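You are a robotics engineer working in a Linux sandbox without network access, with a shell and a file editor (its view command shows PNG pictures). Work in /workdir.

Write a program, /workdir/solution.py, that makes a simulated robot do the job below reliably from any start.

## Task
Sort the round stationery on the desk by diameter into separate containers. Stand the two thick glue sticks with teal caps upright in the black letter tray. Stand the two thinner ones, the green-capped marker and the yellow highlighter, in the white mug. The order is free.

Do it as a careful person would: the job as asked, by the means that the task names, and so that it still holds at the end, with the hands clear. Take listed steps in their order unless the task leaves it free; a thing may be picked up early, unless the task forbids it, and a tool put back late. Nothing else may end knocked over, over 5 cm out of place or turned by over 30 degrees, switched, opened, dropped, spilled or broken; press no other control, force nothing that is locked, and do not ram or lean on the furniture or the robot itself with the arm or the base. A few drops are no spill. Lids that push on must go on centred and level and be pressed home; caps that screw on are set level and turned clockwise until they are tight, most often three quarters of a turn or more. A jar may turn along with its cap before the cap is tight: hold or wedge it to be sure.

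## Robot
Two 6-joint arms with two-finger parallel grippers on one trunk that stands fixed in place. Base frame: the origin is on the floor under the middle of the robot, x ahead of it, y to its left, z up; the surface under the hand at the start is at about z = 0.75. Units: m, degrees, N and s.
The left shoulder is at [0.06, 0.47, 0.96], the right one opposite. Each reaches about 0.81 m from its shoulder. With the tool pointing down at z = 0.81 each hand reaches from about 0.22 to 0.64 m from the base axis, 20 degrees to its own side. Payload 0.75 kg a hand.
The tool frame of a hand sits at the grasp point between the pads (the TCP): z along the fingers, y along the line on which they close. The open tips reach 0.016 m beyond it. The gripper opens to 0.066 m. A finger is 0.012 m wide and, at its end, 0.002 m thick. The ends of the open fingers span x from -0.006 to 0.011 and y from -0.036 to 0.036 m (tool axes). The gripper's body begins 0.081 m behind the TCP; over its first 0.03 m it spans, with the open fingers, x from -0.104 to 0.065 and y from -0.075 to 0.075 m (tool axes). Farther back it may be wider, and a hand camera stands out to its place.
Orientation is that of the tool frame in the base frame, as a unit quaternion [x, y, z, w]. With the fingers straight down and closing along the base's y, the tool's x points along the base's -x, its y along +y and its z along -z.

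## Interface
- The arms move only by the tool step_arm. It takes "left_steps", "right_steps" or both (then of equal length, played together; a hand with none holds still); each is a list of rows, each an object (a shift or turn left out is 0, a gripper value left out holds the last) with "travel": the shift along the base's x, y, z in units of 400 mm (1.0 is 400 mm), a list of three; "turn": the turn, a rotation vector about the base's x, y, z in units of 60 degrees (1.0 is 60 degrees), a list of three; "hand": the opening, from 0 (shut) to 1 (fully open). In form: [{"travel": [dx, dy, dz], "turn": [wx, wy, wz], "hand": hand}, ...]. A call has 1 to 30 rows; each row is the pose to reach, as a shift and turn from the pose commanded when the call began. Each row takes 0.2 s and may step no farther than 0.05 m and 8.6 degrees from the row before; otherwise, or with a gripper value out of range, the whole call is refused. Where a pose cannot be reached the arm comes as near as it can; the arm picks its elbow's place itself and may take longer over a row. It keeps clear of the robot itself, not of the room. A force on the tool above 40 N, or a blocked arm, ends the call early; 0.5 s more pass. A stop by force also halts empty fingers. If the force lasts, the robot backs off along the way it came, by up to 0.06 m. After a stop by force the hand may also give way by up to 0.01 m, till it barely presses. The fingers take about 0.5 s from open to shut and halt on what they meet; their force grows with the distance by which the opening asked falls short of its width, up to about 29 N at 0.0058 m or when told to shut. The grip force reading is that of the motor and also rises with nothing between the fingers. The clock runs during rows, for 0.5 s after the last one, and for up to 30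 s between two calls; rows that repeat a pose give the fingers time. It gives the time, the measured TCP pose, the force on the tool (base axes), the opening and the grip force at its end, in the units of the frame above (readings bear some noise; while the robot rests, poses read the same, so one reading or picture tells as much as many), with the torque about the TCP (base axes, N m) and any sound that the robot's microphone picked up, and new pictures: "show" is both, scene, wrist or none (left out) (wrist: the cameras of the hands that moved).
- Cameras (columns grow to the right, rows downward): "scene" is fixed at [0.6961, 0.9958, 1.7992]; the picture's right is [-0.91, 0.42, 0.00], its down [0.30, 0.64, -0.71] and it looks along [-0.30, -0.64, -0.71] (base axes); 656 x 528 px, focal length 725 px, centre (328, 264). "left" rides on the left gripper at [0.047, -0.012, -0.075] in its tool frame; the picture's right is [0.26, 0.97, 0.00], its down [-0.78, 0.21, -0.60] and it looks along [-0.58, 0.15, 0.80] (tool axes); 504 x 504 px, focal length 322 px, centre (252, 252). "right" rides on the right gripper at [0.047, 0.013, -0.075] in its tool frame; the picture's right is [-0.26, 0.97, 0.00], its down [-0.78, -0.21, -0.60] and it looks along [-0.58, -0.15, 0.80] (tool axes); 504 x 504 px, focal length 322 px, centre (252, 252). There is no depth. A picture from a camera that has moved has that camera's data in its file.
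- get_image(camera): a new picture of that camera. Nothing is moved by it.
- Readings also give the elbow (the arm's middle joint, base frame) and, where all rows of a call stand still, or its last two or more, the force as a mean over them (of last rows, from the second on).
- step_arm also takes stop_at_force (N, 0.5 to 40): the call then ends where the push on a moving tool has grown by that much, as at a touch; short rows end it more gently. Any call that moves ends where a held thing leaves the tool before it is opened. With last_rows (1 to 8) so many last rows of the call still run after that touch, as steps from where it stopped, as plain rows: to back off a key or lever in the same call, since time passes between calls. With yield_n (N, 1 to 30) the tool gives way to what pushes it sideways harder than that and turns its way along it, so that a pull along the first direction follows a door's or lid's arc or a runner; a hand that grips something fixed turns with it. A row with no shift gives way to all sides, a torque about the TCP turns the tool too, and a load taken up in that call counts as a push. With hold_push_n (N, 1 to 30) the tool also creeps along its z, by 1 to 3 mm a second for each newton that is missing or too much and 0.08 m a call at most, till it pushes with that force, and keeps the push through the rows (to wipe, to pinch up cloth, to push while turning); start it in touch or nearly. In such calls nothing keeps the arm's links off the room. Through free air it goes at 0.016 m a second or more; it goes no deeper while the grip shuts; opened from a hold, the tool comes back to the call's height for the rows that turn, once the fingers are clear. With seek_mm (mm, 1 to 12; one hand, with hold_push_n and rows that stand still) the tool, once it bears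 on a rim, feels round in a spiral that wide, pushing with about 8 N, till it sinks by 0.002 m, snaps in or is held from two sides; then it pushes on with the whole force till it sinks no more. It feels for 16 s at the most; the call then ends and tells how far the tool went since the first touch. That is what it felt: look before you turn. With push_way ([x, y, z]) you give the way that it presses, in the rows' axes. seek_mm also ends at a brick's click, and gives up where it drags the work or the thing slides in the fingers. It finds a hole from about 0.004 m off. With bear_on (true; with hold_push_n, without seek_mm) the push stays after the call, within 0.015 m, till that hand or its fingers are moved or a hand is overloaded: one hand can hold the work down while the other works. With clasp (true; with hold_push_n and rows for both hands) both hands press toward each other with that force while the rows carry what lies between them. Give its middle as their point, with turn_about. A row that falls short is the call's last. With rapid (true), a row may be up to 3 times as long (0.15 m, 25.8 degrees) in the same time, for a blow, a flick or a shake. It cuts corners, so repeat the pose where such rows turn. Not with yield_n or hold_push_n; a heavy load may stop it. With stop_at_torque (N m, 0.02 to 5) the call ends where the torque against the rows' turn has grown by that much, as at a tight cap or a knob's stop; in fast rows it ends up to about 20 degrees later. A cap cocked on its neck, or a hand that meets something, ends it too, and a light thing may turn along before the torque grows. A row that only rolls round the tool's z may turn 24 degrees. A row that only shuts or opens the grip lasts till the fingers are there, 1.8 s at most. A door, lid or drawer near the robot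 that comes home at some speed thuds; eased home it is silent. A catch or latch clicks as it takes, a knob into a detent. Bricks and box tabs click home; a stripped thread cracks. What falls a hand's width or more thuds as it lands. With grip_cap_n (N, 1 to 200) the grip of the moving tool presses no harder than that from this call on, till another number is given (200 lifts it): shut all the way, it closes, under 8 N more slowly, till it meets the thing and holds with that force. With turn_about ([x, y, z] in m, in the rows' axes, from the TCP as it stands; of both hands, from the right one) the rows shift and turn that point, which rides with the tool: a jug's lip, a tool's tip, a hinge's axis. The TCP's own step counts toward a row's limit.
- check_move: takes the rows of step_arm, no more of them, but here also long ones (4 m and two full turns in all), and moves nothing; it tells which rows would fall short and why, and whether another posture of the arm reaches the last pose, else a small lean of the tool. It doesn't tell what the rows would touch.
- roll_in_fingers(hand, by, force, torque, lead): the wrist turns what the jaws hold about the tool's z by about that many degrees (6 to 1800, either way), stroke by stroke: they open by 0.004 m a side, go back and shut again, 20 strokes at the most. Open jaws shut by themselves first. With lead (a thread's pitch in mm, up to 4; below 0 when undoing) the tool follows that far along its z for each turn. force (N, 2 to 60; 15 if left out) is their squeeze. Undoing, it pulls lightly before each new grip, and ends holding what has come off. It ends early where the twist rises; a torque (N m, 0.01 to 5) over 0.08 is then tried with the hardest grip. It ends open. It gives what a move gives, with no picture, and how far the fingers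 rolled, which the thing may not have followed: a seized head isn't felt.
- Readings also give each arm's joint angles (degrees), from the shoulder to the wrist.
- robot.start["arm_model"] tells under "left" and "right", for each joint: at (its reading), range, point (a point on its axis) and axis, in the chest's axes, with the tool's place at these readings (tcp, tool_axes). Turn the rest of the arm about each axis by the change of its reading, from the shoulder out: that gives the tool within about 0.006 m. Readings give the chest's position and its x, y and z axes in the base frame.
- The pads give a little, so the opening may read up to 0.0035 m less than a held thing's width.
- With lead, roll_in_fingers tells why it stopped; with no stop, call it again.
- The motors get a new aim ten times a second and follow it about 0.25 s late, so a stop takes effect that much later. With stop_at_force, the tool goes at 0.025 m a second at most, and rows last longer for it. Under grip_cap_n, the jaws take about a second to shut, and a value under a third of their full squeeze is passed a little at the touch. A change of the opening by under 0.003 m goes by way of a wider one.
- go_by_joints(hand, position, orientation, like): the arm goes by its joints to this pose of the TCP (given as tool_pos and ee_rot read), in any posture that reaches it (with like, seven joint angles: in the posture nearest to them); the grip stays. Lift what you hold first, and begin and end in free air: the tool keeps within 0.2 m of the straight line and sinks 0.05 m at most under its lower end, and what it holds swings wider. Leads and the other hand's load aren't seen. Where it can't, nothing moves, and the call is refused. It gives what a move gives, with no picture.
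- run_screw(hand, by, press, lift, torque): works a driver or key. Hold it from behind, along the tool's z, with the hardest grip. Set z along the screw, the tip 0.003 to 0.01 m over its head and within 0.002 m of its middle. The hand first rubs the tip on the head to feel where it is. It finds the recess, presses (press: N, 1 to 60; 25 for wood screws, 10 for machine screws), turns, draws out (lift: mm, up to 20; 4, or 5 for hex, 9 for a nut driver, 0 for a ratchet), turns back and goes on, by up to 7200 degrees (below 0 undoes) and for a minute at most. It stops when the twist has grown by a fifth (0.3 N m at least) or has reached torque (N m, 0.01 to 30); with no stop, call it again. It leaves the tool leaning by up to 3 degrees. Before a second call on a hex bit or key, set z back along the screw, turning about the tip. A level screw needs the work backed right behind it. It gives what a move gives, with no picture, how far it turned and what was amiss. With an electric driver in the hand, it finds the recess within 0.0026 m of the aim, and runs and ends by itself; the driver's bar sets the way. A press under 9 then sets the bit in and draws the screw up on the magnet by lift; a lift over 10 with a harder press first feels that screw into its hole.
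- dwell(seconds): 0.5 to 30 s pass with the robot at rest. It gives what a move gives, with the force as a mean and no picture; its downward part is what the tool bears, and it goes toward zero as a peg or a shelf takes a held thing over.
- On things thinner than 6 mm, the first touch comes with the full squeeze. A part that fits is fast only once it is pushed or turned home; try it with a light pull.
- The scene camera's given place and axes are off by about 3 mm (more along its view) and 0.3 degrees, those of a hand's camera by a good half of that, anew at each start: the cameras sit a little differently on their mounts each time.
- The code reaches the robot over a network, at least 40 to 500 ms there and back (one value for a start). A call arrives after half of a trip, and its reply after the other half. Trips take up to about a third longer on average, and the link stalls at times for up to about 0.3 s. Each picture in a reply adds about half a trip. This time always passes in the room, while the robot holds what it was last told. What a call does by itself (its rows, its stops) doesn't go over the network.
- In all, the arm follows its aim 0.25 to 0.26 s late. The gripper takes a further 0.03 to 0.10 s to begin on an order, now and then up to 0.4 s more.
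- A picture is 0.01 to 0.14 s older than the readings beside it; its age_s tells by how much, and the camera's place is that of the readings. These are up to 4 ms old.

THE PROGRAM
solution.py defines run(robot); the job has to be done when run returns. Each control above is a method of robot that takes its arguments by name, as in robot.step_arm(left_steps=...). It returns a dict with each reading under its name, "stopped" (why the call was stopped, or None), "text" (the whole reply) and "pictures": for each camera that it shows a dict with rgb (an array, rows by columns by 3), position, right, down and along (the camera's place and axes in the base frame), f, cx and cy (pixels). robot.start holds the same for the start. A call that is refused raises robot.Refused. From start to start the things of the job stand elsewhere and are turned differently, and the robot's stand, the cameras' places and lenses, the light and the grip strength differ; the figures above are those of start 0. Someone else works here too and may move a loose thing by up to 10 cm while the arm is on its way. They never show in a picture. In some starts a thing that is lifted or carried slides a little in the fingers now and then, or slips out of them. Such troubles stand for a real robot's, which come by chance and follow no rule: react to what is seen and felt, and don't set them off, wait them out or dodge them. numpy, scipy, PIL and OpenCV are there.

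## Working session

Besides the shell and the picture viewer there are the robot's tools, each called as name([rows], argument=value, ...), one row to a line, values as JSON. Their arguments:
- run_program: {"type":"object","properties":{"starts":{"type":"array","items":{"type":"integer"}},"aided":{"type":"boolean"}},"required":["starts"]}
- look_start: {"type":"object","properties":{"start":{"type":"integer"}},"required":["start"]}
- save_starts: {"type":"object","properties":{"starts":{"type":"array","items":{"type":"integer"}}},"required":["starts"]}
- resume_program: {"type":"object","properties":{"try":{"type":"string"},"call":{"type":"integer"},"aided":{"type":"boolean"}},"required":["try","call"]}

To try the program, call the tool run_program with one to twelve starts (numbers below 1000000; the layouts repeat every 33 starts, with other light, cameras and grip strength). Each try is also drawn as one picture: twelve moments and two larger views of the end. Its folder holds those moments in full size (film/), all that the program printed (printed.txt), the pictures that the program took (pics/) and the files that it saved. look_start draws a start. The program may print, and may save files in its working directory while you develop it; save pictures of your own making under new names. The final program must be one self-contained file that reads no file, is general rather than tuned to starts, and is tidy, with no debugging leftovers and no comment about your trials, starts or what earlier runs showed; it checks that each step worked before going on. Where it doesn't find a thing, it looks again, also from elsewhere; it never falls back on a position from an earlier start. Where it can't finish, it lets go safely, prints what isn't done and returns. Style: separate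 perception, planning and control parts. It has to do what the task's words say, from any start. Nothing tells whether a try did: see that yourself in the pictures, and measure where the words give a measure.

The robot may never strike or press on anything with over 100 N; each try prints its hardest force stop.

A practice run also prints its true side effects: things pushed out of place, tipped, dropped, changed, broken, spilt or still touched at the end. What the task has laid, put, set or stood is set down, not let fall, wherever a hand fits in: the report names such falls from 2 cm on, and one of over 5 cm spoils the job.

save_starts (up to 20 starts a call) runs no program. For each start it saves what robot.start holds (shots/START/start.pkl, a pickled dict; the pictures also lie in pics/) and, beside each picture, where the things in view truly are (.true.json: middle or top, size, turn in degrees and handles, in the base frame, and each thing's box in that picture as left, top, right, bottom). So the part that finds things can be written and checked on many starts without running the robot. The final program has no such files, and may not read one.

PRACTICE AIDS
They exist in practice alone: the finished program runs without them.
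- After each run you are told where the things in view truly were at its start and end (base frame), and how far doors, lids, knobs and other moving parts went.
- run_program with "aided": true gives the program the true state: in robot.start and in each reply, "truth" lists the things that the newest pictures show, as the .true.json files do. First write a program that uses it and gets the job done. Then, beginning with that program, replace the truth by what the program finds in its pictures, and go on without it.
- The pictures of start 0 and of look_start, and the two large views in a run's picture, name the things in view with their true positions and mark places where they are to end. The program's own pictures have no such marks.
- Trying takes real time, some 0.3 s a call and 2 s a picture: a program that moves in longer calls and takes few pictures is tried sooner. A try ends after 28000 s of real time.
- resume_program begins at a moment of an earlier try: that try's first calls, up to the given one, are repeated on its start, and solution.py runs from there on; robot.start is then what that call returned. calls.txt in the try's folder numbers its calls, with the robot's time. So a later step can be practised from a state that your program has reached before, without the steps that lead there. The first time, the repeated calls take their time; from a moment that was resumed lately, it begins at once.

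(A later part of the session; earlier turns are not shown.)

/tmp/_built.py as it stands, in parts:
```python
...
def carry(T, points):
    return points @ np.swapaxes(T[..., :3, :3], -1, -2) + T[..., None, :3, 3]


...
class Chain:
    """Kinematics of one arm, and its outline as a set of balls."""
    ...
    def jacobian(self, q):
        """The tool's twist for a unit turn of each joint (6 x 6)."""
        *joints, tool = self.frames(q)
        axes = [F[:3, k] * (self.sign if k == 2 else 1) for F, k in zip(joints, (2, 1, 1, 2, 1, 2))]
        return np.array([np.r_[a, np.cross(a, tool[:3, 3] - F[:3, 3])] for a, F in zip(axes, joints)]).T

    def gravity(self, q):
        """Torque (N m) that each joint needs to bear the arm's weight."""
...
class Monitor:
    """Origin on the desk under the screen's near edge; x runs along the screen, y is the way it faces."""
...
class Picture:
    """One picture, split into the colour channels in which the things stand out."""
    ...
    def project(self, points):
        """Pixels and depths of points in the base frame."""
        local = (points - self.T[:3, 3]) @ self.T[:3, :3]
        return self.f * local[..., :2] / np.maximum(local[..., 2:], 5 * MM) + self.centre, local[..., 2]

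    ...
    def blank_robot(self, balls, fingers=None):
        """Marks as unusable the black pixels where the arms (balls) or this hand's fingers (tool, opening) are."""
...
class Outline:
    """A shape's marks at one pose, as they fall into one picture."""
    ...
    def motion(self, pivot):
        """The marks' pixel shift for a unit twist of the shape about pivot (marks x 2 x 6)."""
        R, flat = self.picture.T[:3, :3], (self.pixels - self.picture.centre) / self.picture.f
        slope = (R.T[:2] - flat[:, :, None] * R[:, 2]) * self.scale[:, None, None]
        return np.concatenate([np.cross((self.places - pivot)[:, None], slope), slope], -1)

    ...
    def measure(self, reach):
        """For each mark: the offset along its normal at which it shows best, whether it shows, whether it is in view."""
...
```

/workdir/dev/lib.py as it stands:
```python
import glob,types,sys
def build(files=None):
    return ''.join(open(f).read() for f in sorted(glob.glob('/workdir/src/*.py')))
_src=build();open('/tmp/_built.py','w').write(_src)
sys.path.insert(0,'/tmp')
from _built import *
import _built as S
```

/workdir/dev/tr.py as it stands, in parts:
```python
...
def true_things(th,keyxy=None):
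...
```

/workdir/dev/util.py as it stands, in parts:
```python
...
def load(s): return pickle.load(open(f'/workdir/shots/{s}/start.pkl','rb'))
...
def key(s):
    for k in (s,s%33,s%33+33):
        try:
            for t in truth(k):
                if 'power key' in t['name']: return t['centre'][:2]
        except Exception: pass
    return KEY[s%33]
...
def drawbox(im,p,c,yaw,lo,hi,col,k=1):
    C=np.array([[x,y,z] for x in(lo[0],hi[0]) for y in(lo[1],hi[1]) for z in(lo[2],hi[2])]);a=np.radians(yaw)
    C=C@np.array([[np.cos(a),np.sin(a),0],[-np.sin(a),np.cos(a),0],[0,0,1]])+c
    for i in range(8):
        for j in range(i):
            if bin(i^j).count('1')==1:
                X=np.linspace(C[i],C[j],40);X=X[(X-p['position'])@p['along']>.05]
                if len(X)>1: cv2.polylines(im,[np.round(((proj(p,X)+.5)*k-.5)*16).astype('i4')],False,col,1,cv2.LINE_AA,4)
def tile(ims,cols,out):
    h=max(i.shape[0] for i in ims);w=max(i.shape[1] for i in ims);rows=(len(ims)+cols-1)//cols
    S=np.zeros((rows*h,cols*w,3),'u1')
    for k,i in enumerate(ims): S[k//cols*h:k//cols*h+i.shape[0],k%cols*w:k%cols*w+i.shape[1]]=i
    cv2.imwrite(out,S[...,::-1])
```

```bash
cd /workdir/dev; cat > regress2.py <<'E'
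from tr import *
from scipy.linalg import block_diag
from scipy.optimize import minimize
np.set_printoptions(precision=2,suppress=True,linewidth=160)
CAM=pickle.load(open('cams2.pkl','rb'));st=load(0);U=np.r_[[DEG]*3,[MM]*3]
C={sd:Chain(sd,st['arm_model'][sd],st['chest position']) for sd in('left','right')}
names=['j1','j2','j3','j4','j5','j6','wrot','wtr','mrot','mtr','grav','back','scale','nrot','ntr']
def comps(c):
    ch=C[c['sd']];J=ch.jacobian(c['q']);R=c['tool'][:3,:3];Z=np.zeros((3,3));I=np.eye(3);p=c['tool'][:3,3]-[.42,0,.85]
    return [J[:,[k]]*DEG for k in range(6)]+[np.r_[I,np.cross(I,p).T]*DEG,np.r_[Z,I]*MM,np.r_[R,Z]*DEG,np.r_[Z,R]*MM,J*ch.gravity(c['q'])*np.array([0,.1,.2,1,1,0])*DEG,J*np.sign(c['dq'])*DEG,np.r_[Z,np.diag(p)]*.01]
G=[]
for s in(1,4,9):
    for sd in C:
        cs=[c for c in CAM if c['s']==s and c['sd']==sd and c['n']>=2 and c['chi']<250]
        B=[np.vstack(x) for x in zip(*[comps(c) for c in cs])];n=len(cs)
        G.append((s,sd,B,[b@b.T for b in B]+[np.kron(np.eye(n),np.diag([DEG**2]*3+[0]*3)),np.kron(np.eye(n),np.diag([0]*3+[MM**2]*3))],block_diag(*[2*inv(c['H']) for c in cs]),np.concatenate([c['tw'] for c in cs])))
def nll(x):
    t=0
    for s,sd,B,Ks,Rn,y in G:
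        K=Rn+sum(np.exp(2*a)*k for a,k in zip(x,Ks));t+=.5*y@np.linalg.solve(K,y)+.5*np.linalg.slogdet(K)[1]
    return t
f=minimize(nll,np.zeros(15),method='L-BFGS-B',bounds=[(-5,4)]*15)
print(dict(zip(names,np.exp(f.x).round(2).tolist())),f.fun)
res=[]
for s,sd,B,Ks,Rn,y in G:
    K=Rn+sum(np.exp(2*a)*k for a,k in zip(f.x,Ks));Ki=inv(K);a=Ki@y
    print(s,sd,*[np.exp(2*x)*b.T@a for x,b in zip(f.x[:10],B)])
    for k in range(len(y)//6):
        i=slice(6*k,6*k+6);res.append(np.linalg.solve(Ki[i,i],a[i])/U)
print(1.48*np.median(abs(np.array(res)),0),np.std(res,0))
E
python3 regress2.py
cat > traym.py <<'E'
from tr import *
CAM=pickle.load(open('cams2.pkl','rb'));ims=[]
LG={s:pickle.load(open(f'../runs/004_start{s}/log.pkl','rb')) for s in(1,4,9)}
c2=[]
for c in CAM:
    if c['n']<2 or c['chi']>200: continue
    L=LG[c['s']];r=L[c['i']][3];pic=Picture(c['sd'],r['pictures'][c['sd']]);pic.T=c['camT']
    TH=true_things(L[0][3]['truth'],key(c['s']))
    T=[t[2] for t in TH if t[0]=='tray'][0];u,d=pic.project(T[:3,3]);M=TH[-1][2];um,dm=pic.project(carry(M,np.array([[0,0,.2]]))[0])
    c2.append((c,r,pic,T,M,norm(u-[252,200]) if d>.1 else 999,norm(um-[252,300]) if dm>.1 else 999))
def show(x):
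    c,r,pic,T,M=x[:5];im=cv2.resize((255*(r['pictures'][c['sd']]['rgb']/255.)**.6).astype('u1'),None,fx=1.3,fy=1.3,interpolation=cv2.INTER_CUBIC)
    p=dict(r['pictures'][c['sd']]);p.update(position=pic.T[:3,3],right=pic.T[:3,0],down=pic.T[:3,1],along=pic.T[:3,2])
    drawbox(im,p,T[:3,3],np.degrees(np.arctan2(T[1,0],T[0,0])),[-.1255,-.1705,0],[.1255,.1705,.065],(255,0,0),1.3)
    for b,col in zip([Monitor.panel]+Monitor.behind,[(0,255,0),(0,255,255),(255,255,0),(255,0,255)]): drawbox(im,p,M[:3,3],-3.4,*b,col,1.3)
    return im
ims=[show(x) for x in sorted(c2,key=lambda x:x[5])[:3]]+[show(x) for x in [y for y in sorted(c2,key=lambda x:x[6]) if y[0]['sd']=='right'][:6:2]]
tile(ims,3,'a.png')
E
python3 traym.py
```

```text
{'j1': 0.86, 'j2': 0.17, 'j3': 0.11, 'j4': 2.46, 'j5': 1.64, 'j6': 2.54, 'wrot': 0.2, 'wtr': 3.02, 'mrot': 0.12, 'mtr': 0.75, 'grav': 0.07, 'back': 0.01, 'scale': 0.37, 'nrot': 0.05, 'ntr': 0.24} -3675.9078308116646
1 left [-1.44] [0.09] [-0.07] [4.45] [1.6] [-3.1] [-0.21 -0.29 -0.15] [4.52 2.9  3.51] [-0.15  0.03  0.01] [0.42 0.33 0.36]
1 right [0.41] [-0.13] [-0.12] [-0.97] [0.34] [-0.11] [-0.06  0.28  0.08] [ 1.26 -0.62 -2.53] [ 0.03  0.11 -0.  ] [ 0.96 -0.7  -0.26]
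4 left [0.41] [0.07] [-0.08] [-1.4] [-0.01] [-1.58] [ 0.1  -0.1   0.04] [-0.97 -0.93  0.42] [ 0.18 -0.21  0.  ] [-0.02  0.38  0.03]
4 right [0.06] [-0.03] [0.12] [-0.18] [1.17] [2.66] [ 0.04 -0.09  0.12] [ 3.95  0.76 -1.07] [-0.12  0.03  0.01] [-0.47 -1.13  0.37]
9 left [1.35] [0.24] [0.1] [-3.63] [-1.99] [-4.25] [ 0.26 -0.27  0.09] [-4.08 -0.95  0.73] [ 0.03 -0.04  0.01] [-0.73  0.64 -1.88]
9 right [0.07] [0.19] [0.03] [0.71] [-2.86] [1.13] [ 0.13 -0.12 -0.17] [-6.95 -2.34  1.28] [-0.05  0.17  0.  ] [ 0.67 -0.66 -0.24]
[0.14 0.18 0.12 0.59 0.69 0.68] [0.22 0.33 0.19 1.08 1.64 0.99]
```

View /workdir/dev/a.png

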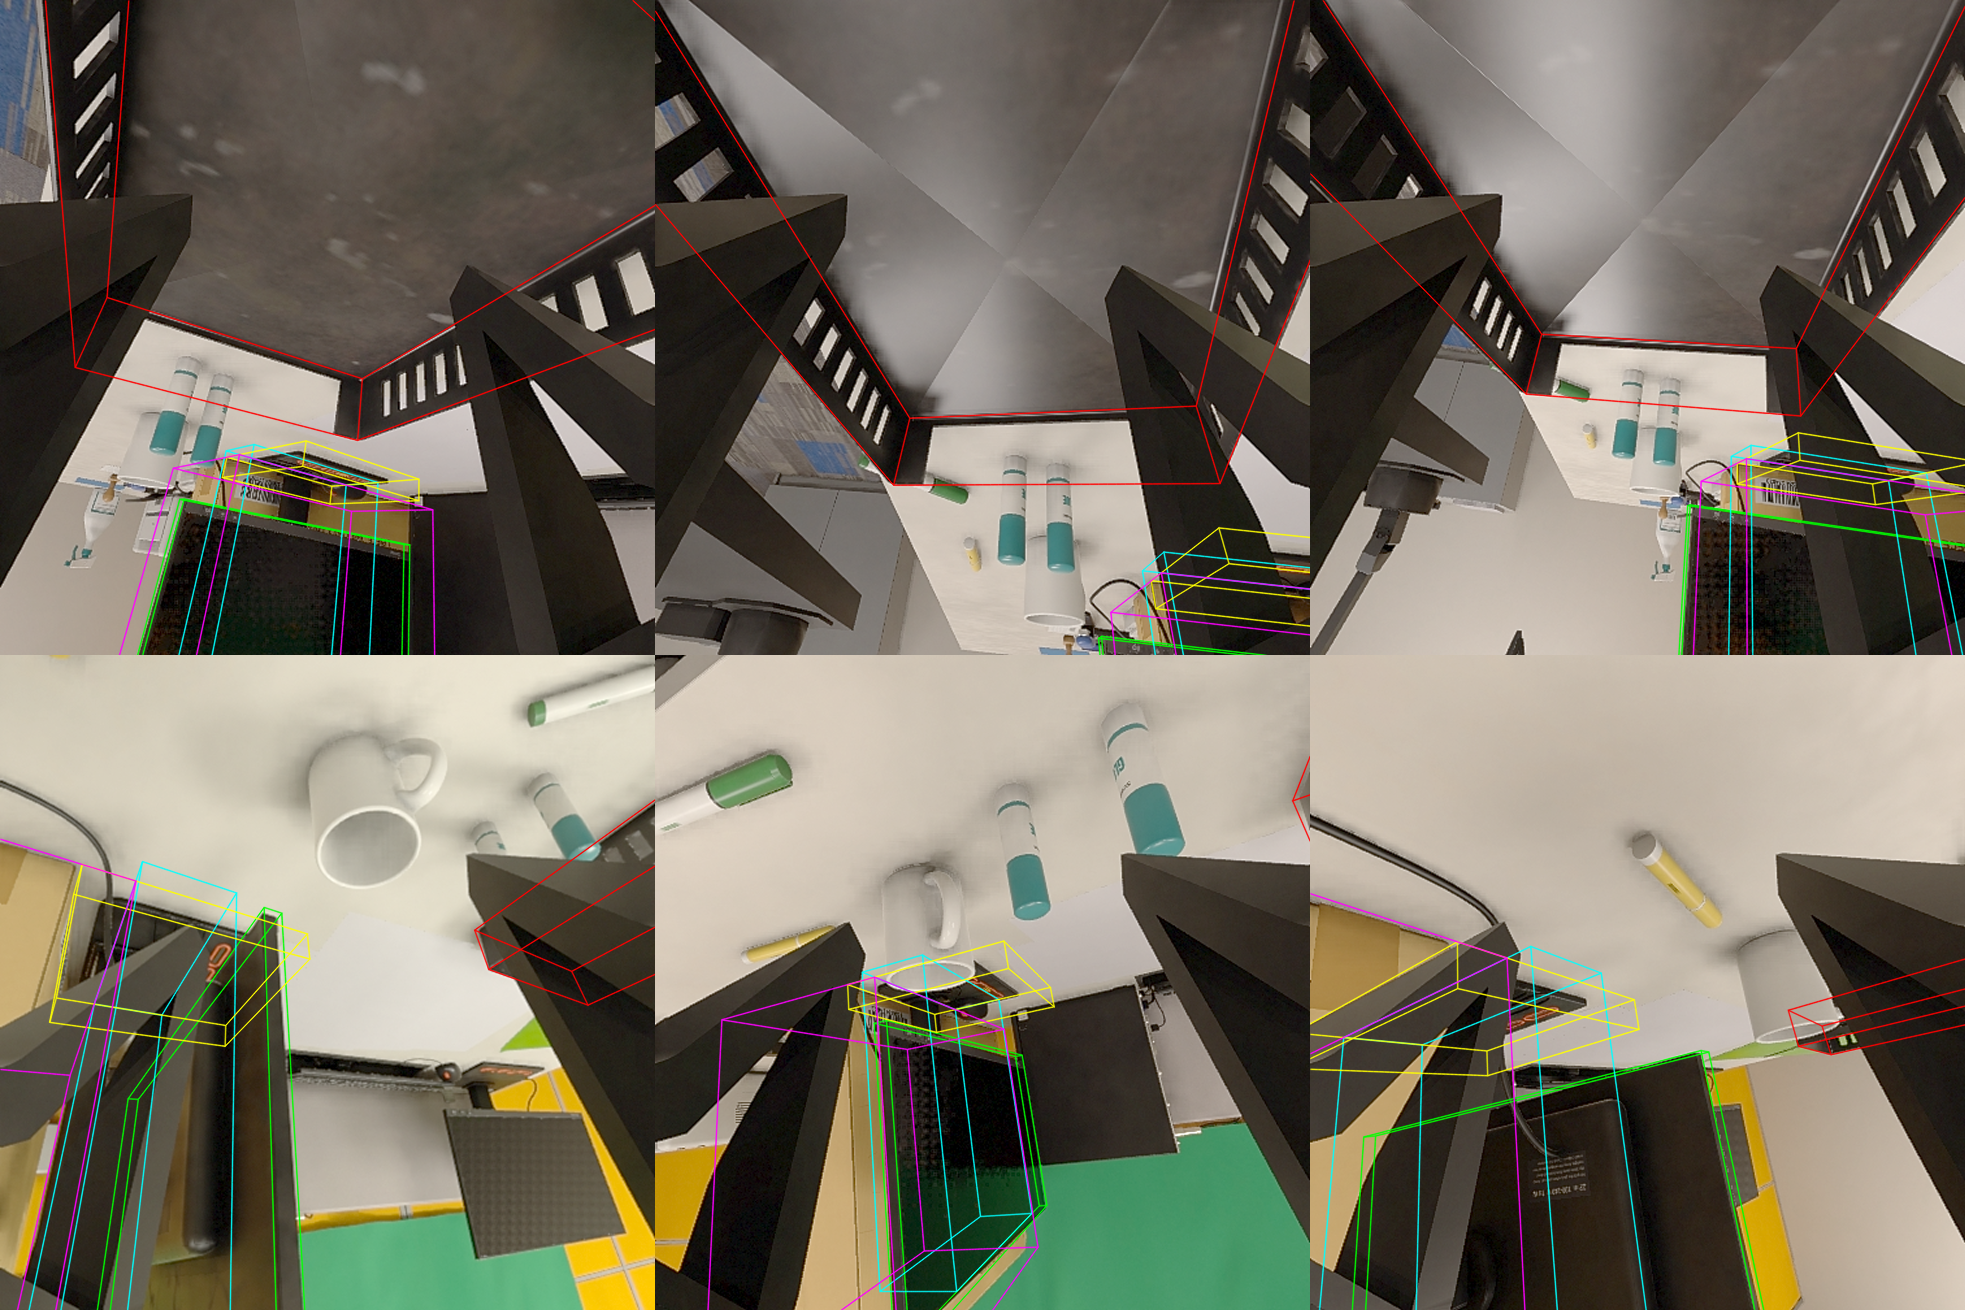

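```bash
cd /workdir/dev; cat > dims.py <<'E'
from tr import *
from scipy.optimize import least_squares
np.set_printoptions(precision=1,suppress=True,linewidth=160)
CAM=pickle.load(open('cams2.pkl','rb'));LG={s:pickle.load(open(f'../runs/004_start{s}/log.pkl','rb')) for s in(1,4,9)};D=[]
for c in CAM:
    if c['n']<2 or c['chi']>200: continue
    L=LG[c['s']];r=L[c['i']][3];pic=Picture(c['sd'],r['pictures'][c['sd']]);pic.blank_robot([],(c['tool'],r[c['sd']+'_width']));pic.T=c['camT']
    pic.channels={k:pic.channels[k] for k in('dark','light')}
    D.append((pic,true_things(L[0][3]['truth'],key(c['s'])),r['pictures'][c['sd']]['rgb']))
# per-edge mean offsets in mm
from collections import defaultdict
for name in('tray','monitor'):
    acc=defaultdict(list)
    for pic,TH,_ in D:
        _,sh,T=[t for t in TH if t[0]==name][0];o=Outline(pic,sh,T)
        if len(o.pixels)<5: continue
        off,f,seen=o.measure(8);loc=carry(inv(T),o.places);g=np.einsum('ni,nij->nj',o.normals,o.motion(T[:3,3]))[:,3:]@T[:3,:3]
        for l,a,ok,gg in zip(loc,off,f,g):
            if not ok: continue
            if name=='tray': k=tuple(int(np.sign(l[i])) if abs(abs(l[i])-sh.half[i])<1e-5 else 0 for i in(0,1))+(1 if l[2]>.0649 else -1 if l[2]<1e-5 else 0,)
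            else: k=(int(l[0]<1e-5),-1 if l[1]<-.0159 else 1 if l[1]>-1e-5 else 0,1 if l[2]>.4119 else -1 if l[2]<.1081 else 0,round(l[2],1))
            acc[k].append(np.r_[gg*MM,a])
    for k in sorted(acc):
        A=np.array(acc[k])
        if len(A)<25: continue
        x=least_squares(lambda x:np.r_[A[:,:3]@x-A[:,3],x*.3],np.zeros(3),loss='cauchy').x
        print(name,k,len(A),x,'med res %.1f'%np.median(abs(A[:,:3]@x-A[:,3])))
# handle side views
ims=[]
for pic,TH,rgb in D:
    _,sh,T=[t for t in TH if t[0]=='mug'][0];e=(pic.T[:3,3]-T[:3,3]-[0,0,.05])@T[:3,:3];u,d=pic.project(T[:3,3]+T[:3,0]*.06+[0,0,.05])
    if d>0 and norm(e)<.33 and abs(e[1])>.5*norm(e) and 0<u[0]<504 and 0<u[1]<504 and pic.usable[int(u[1]),int(u[0])]:
        A,B=np.meshgrid(np.arange(0,.1,.00025),np.arange(.11,-.01,-.00025));uv=pic.project(carry(T,np.stack([A,0*A,B],-1).reshape(-1,3)))[0].reshape(A.shape+(2,)).astype('f4')
        im=cv2.remap(rgb,uv,None,cv2.INTER_CUBIC);im=np.clip((im.astype(float)-im.mean())*2+128,0,255).astype('u1')
        for a in np.linspace(-1.5,1.5,15): cv2.circle(im,(int((.040+.032*np.cos(a))/.00025),int((.11-.052-.028*np.sin(a))/.00025)),2,(255,0,0),-1)
        ims.append(im)
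tile(ims[:8],4,'a.png')
E
python3 dims.py
```

```text
tray (-1, 0, -1) 72 [ 2.6  0.  -0.4] med res 0.6
tray (-1, 0, 1) 159 [-1.6  0.  -1.6] med res 0.7
tray (0, -1, -1) 204 [0.  3.2 2.2] med res 0.8
tray (0, -1, 1) 80 [ 0.   0.2 -0.6] med res 2.4
tray (0, 1, 1) 274 [ 0.   0.7 -1.2] med res 0.7
tray (1, -1, 0) 32 [-2.   2.4  0. ] med res 0.8
tray (1, 0, -1) 461 [-3.2  0.   1.1] med res 0.6
tray (1, 0, 1) 319 [-0.2  0.   0.3] med res 0.8
tray (1, 1, 0) 30 [-2.3 -2.9  0. ] med res 0.8
monitor (0, -1, -1, np.float64(0.1)) 71 [0.  1.8 1.9] med res 1.2
monitor (0, 1, -1, np.float64(0.1)) 421 [ 0.  -3.7  1. ] med res 1.2
monitor (0, 1, 1, np.float64(0.4)) 203 [ 0.  -2.9 -6.6] med res 0.9
monitor (1, -1, 0, np.float64(0.1)) 118 [6.8 0.7 0. ] med res 0.4
monitor (1, -1, 0, np.float64(0.2)) 276 [4.5 1.1 0. ] med res 0.5
monitor (1, -1, 0, np.float64(0.3)) 171 [1.5 1.4 0. ] med res 0.4
monitor (1, -1, 0, np.float64(0.4)) 67 [-0.6  1.3  0. ] med res 0.4
monitor (1, 0, -1, np.float64(0.1)) 62 [5.7 0.  1.4] med res 1.1
monitor (1, 1, 0, np.float64(0.2)) 50 [ 6.  -1.4  0. ] med res 0.6
```

View /workdir/dev/a.png

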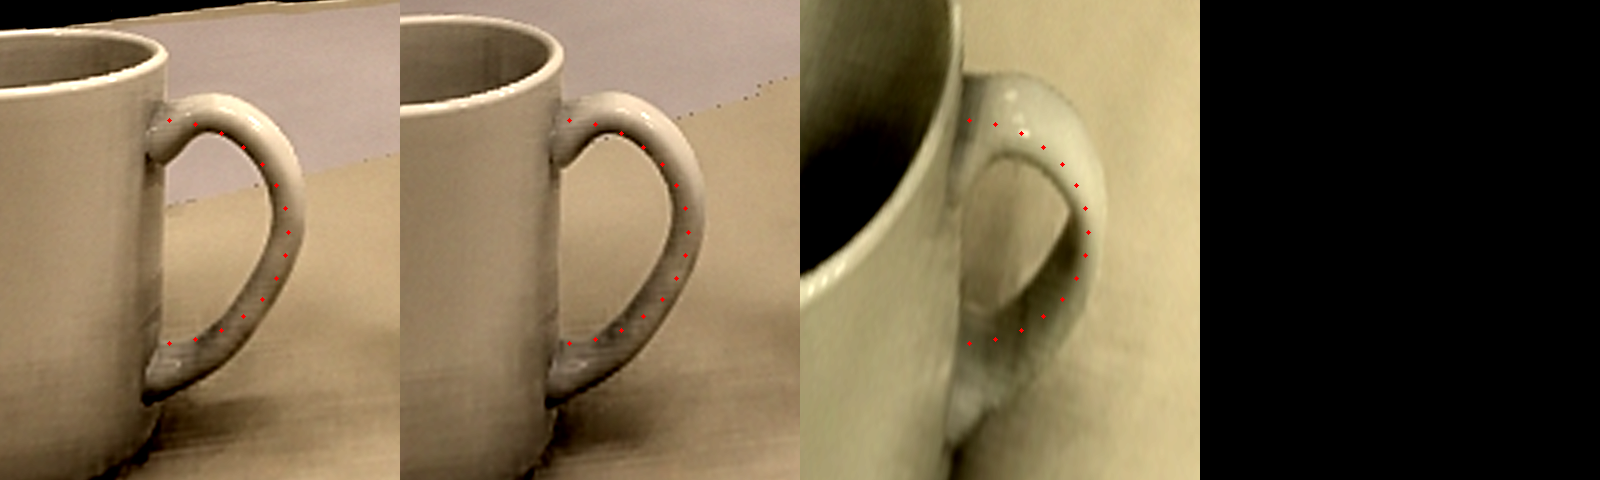

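```bash
cd /workdir; ls; ls dev src runs; wc -l src/*.py dev/*.py; cat src/0_head.py src/1_geometry.py
```

```text
dev
pics
runs
shots
solution.py
src
start0
dev:
__pycache__
a.png
b.png
bundle.py
camerr.py
cams.pkl
cams2.pkl
colors.py
dims.py
env.py
exp1.py
exp2.py
fitcam.py
fric.py
geo0.py
grip.py
kin.py
lib.py
regress.py
regress2.py
sheet.py
tab.py
tr.py
traym.py
util.py
zoom.py

runs:
003_start0
004_start1
004_start4
004_start9

src:
0_head.py
1_geometry.py
2_shapes.py
3_pictures.py
   14 src/0_head.py
  152 src/1_geometry.py
  134 src/2_shapes.py
  216 src/3_pictures.py
   59 dev/bundle.py
   26 dev/camerr.py
   13 dev/colors.py
   37 dev/dims.py
   11 dev/env.py
   28 dev/exp1.py
   41 dev/exp2.py
   33 dev/fitcam.py
   22 dev/fric.py
   40 dev/geo0.py
   20 dev/grip.py
   30 dev/kin.py
    7 dev/lib.py
   28 dev/regress.py
   30 dev/regress2.py
   14 dev/sheet.py
   15 dev/tab.py
   19 dev/tr.py
   18 dev/traym.py
   35 dev/util.py
   17 dev/zoom.py
 1059 total
"""Sorts round stationery: the glue sticks into the letter tray, the two pens into the mug."""

from dataclasses import dataclass

import cv2
import numpy as np
from numpy.linalg import inv, norm
from scipy.spatial.transform import Rotation

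DESK = 0.75
UP = np.array([0.0, 0.0, 1.0])
DEG = np.pi / 180
MM = 0.001
FULL_OPENING = 0.066


# ---------------------------------------------------------------- geometry

def turn(axis, angle):
    """Rotation matrices about the x (0), y (1) or z (2) axis."""
    angle = np.asarray(angle, float)
    i, j = ((1, 2), (2, 0), (0, 1))[axis]
    R = np.zeros(angle.shape + (3, 3))
    R[..., axis, axis] = 1
    R[..., i, i] = R[..., j, j] = np.cos(angle)
    R[..., j, i] = np.sin(angle)
    R[..., i, j] = -np.sin(angle)
    return R


def pose(R=np.eye(3), p=(0, 0, 0)):
    R, p = np.asarray(R, float), np.asarray(p, float)
    T = np.zeros(np.broadcast_shapes(R.shape[:-2], p.shape[:-1]) + (4, 4))
    T[..., :3, :3], T[..., :3, 3], T[..., 3, 3] = R, p, 1
    return T


def shifted(T, by):
    return pose(T[..., :3, :3], T[..., :3, 3] + by)


def twisted(T, twist):
    """T turned about its own origin by twist[:3] and shifted by twist[3:]."""
    return pose(Rotation.from_rotvec(twist[:3]).as_matrix() @ T[:3, :3], T[:3, 3] + twist[3:])


def twist_between(A, B):
    return np.r_[Rotation.from_matrix(B[:3, :3] @ A[:3, :3].T).as_rotvec(), B[:3, 3] - A[:3, 3]]


def carry(T, points):
    return points @ np.swapaxes(T[..., :3, :3], -1, -2) + T[..., None, :3, 3]


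def unit(v):
    return v / np.maximum(norm(v, axis=-1, keepdims=True), 1e-12)


def heading(angle):
    angle = np.asarray(angle, float)
    return np.stack([np.cos(angle), np.sin(angle), np.zeros_like(angle)], -1)


def lying(yaw):
    """Orientation whose z axis is level and points along yaw."""
    return turn(2, yaw) @ turn(1, np.pi / 2)


def box_distance(points, low, high):
    out = np.maximum(np.asarray(low) - points, points - np.asarray(high))
    return norm(np.maximum(out, 0), axis=-1) + np.minimum(out.max(-1), 0)


def tube_distance(points, inner, outer, low, high):
    radial = np.hypot(points[..., 0], points[..., 1])
    return box_distance(np.stack([radial, points[..., 2]], -1), (inner, low), (outer, high))


class Chain:
    """Kinematics of one arm, and its outline as a set of balls."""

    LIMITS = np.radians([[-175, 175], [-104, 70], [2, 178], [-175, 175], [-105, 126], [-175, 175]])
    UPPER_ARM = np.array([0.05955, 0, 0.3])
    FOREARM, HAND = 0.3, 0.2
    # In mm, tool axes: a finger's (x values, y beyond the pad, z, radius), the body's (x, y, z, radius).
    FINGER = [((0, 5), 1.5, 13.5, 2.5), ((-4, 6), 5, 0, 5.5), ((-9, 8), 9, -15, 8),
              ((-13, 10), 13, -32, 11), ((-19, 0, 19), 15, -52, 12), ((-9, 9), 15, -68, 13)]
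    BODY = [(0, y, -90, 24) for y in range(-57, 58, 19)] + [
        (-5, 0, -118, 38), (-80, 11, -112, 28), (-80, -11, -112, 28), (-52, 0, -122, 18),
        (53, 13, -81, 16), (32, 10, -86, 12), (0, 0, -160, 36), (0, 0, -200, 40)]

    def __init__(self, side, model, chest):
        self.side = side
        self.sign = 1 if side == "right" else -1
        self.shoulder = np.add(chest, model["point"][1])

    def frames(self, q):
        """Poses of the six joints' frames, and of the tool."""
        q = np.asarray(q, float)
        R, p, out = np.eye(3), self.shoulder, []
        reach = {1: self.UPPER_ARM, 2: (0, 0, self.FOREARM), 5: (0, 0, self.HAND)}
        for j, axis in enumerate((2, 1, 1, 2, 1, 2)):
            R = R @ turn(axis, q[..., j] * (self.sign if axis == 2 else 1))
            out.append(pose(R, p))
            p = p + R @ reach.get(j, (0, 0, 0))
        return out + [pose(R, p)]

    def tool(self, q):
        return self.frames(q)[-1]

    def jacobian(self, q):
        """The tool's twist for a unit turn of each joint (6 x 6)."""
        *joints, tool = self.frames(q)
        axes = [F[:3, k] * (self.sign if k == 2 else 1) for F, k in zip(joints, (2, 1, 1, 2, 1, 2))]
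        return np.array([np.r_[a, np.cross(a, tool[:3, 3] - F[:3, 3])] for a, F in zip(axes, joints)]).T

    def gravity(self, q):
        """Torque (N m) that each joint needs to bear the arm's weight."""
        frames = self.frames(q)
        masses = [(1, 0.79, self.UPPER_ARM / 2), (2, 0.73, (0, 0, 0.21)), (5, 0.72, (-0.012, 0, 0.1))]
        torque = np.zeros(6)
        for link, mass, middle in masses:
            at = carry(frames[link], np.array([middle], float))[0]
            for j, k in enumerate((2, 1, 1, 2, 1, 2)[:link + 1]):
                axis = frames[j][:3, k] * (self.sign if k == 2 else 1)
                torque[j] += 9.81 * mass * np.cross(axis, at - frames[j][:3, 3])[2]
        return torque

    def postures(self, T, margin=0.08):
        """Both wrist solutions for the tool poses T, and which of them the arm can take."""
        R = T[..., :3, :3]
        wrist = T[..., :3, 3] - self.HAND * R[..., 2] - self.shoulder
        waist = np.arctan2(wrist[..., 1], wrist[..., 0])
        out, upper = np.hypot(wrist[..., 0], wrist[..., 1]), norm(self.UPPER_ARM)
        offset = np.arctan2(self.UPPER_ARM[0], self.UPPER_ARM[2])
        cosine = (out ** 2 + wrist[..., 2] ** 2 - upper ** 2 - self.FOREARM ** 2) / (2 * upper * self.FOREARM)
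        bend = np.arccos(np.clip(cosine, -1, 1))
        lean = np.arctan2(out, wrist[..., 2]) - np.arctan2(
            self.FOREARM * np.sin(bend), upper + self.FOREARM * np.cos(bend))
        M = np.swapaxes(turn(2, waist) @ turn(1, lean + bend), -1, -2) @ R
        q = np.stack([np.stack([
            self.sign * waist, lean - offset, bend + offset,
            self.sign * np.arctan2(f * M[..., 1, 2], f * M[..., 0, 2]),
            f * np.arccos(np.clip(M[..., 2, 2], -1, 1)),
            self.sign * np.arctan2(f * M[..., 2, 1], -f * M[..., 2, 0])], -1) for f in (1, -1)], -2)
        inside = (q > self.LIMITS[:, 0] + margin) & (q < self.LIMITS[:, 1] - margin)
        return q, inside.all(-1) & (abs(cosine) < 1 - margin)[..., None]

    def hand_balls(self, opening):
        """Middles (tool frame) and radii of the balls that cover the hand; the fingers come first."""
        fingers = [(x, k * (opening * 500 + y), z, r) for xs, y, z, r in self.FINGER for x in xs for k in (1, -1)]
        body = [(x, y * self.sign, z, r) for x, y, z, r in self.BODY]
        balls = np.array(fingers + body) / 1000
        return balls[:, :3], balls[:, 3]

    def link_balls(self, q):
        """Middles and radii of the balls that cover the forearm and the upper arm."""
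        frames = self.frames(q)
        elbow, wrist = frames[2][..., None, :3, 3], frames[4][..., None, :3, 3]
        part = np.linspace(0, 1, 7)[1:, None]
        middles = np.concatenate([wrist + part * (elbow - wrist), elbow + part[:4] * (self.shoulder - elbow)], -2)
        return middles, np.full(10, 0.038)

    def balls(self, q, opening):
        (hand, hand_radii), (links, link_radii) = self.hand_balls(opening), self.link_balls(q)
        return np.concatenate([carry(self.tool(q), hand), links], -2), np.r_[hand_radii, link_radii]
```

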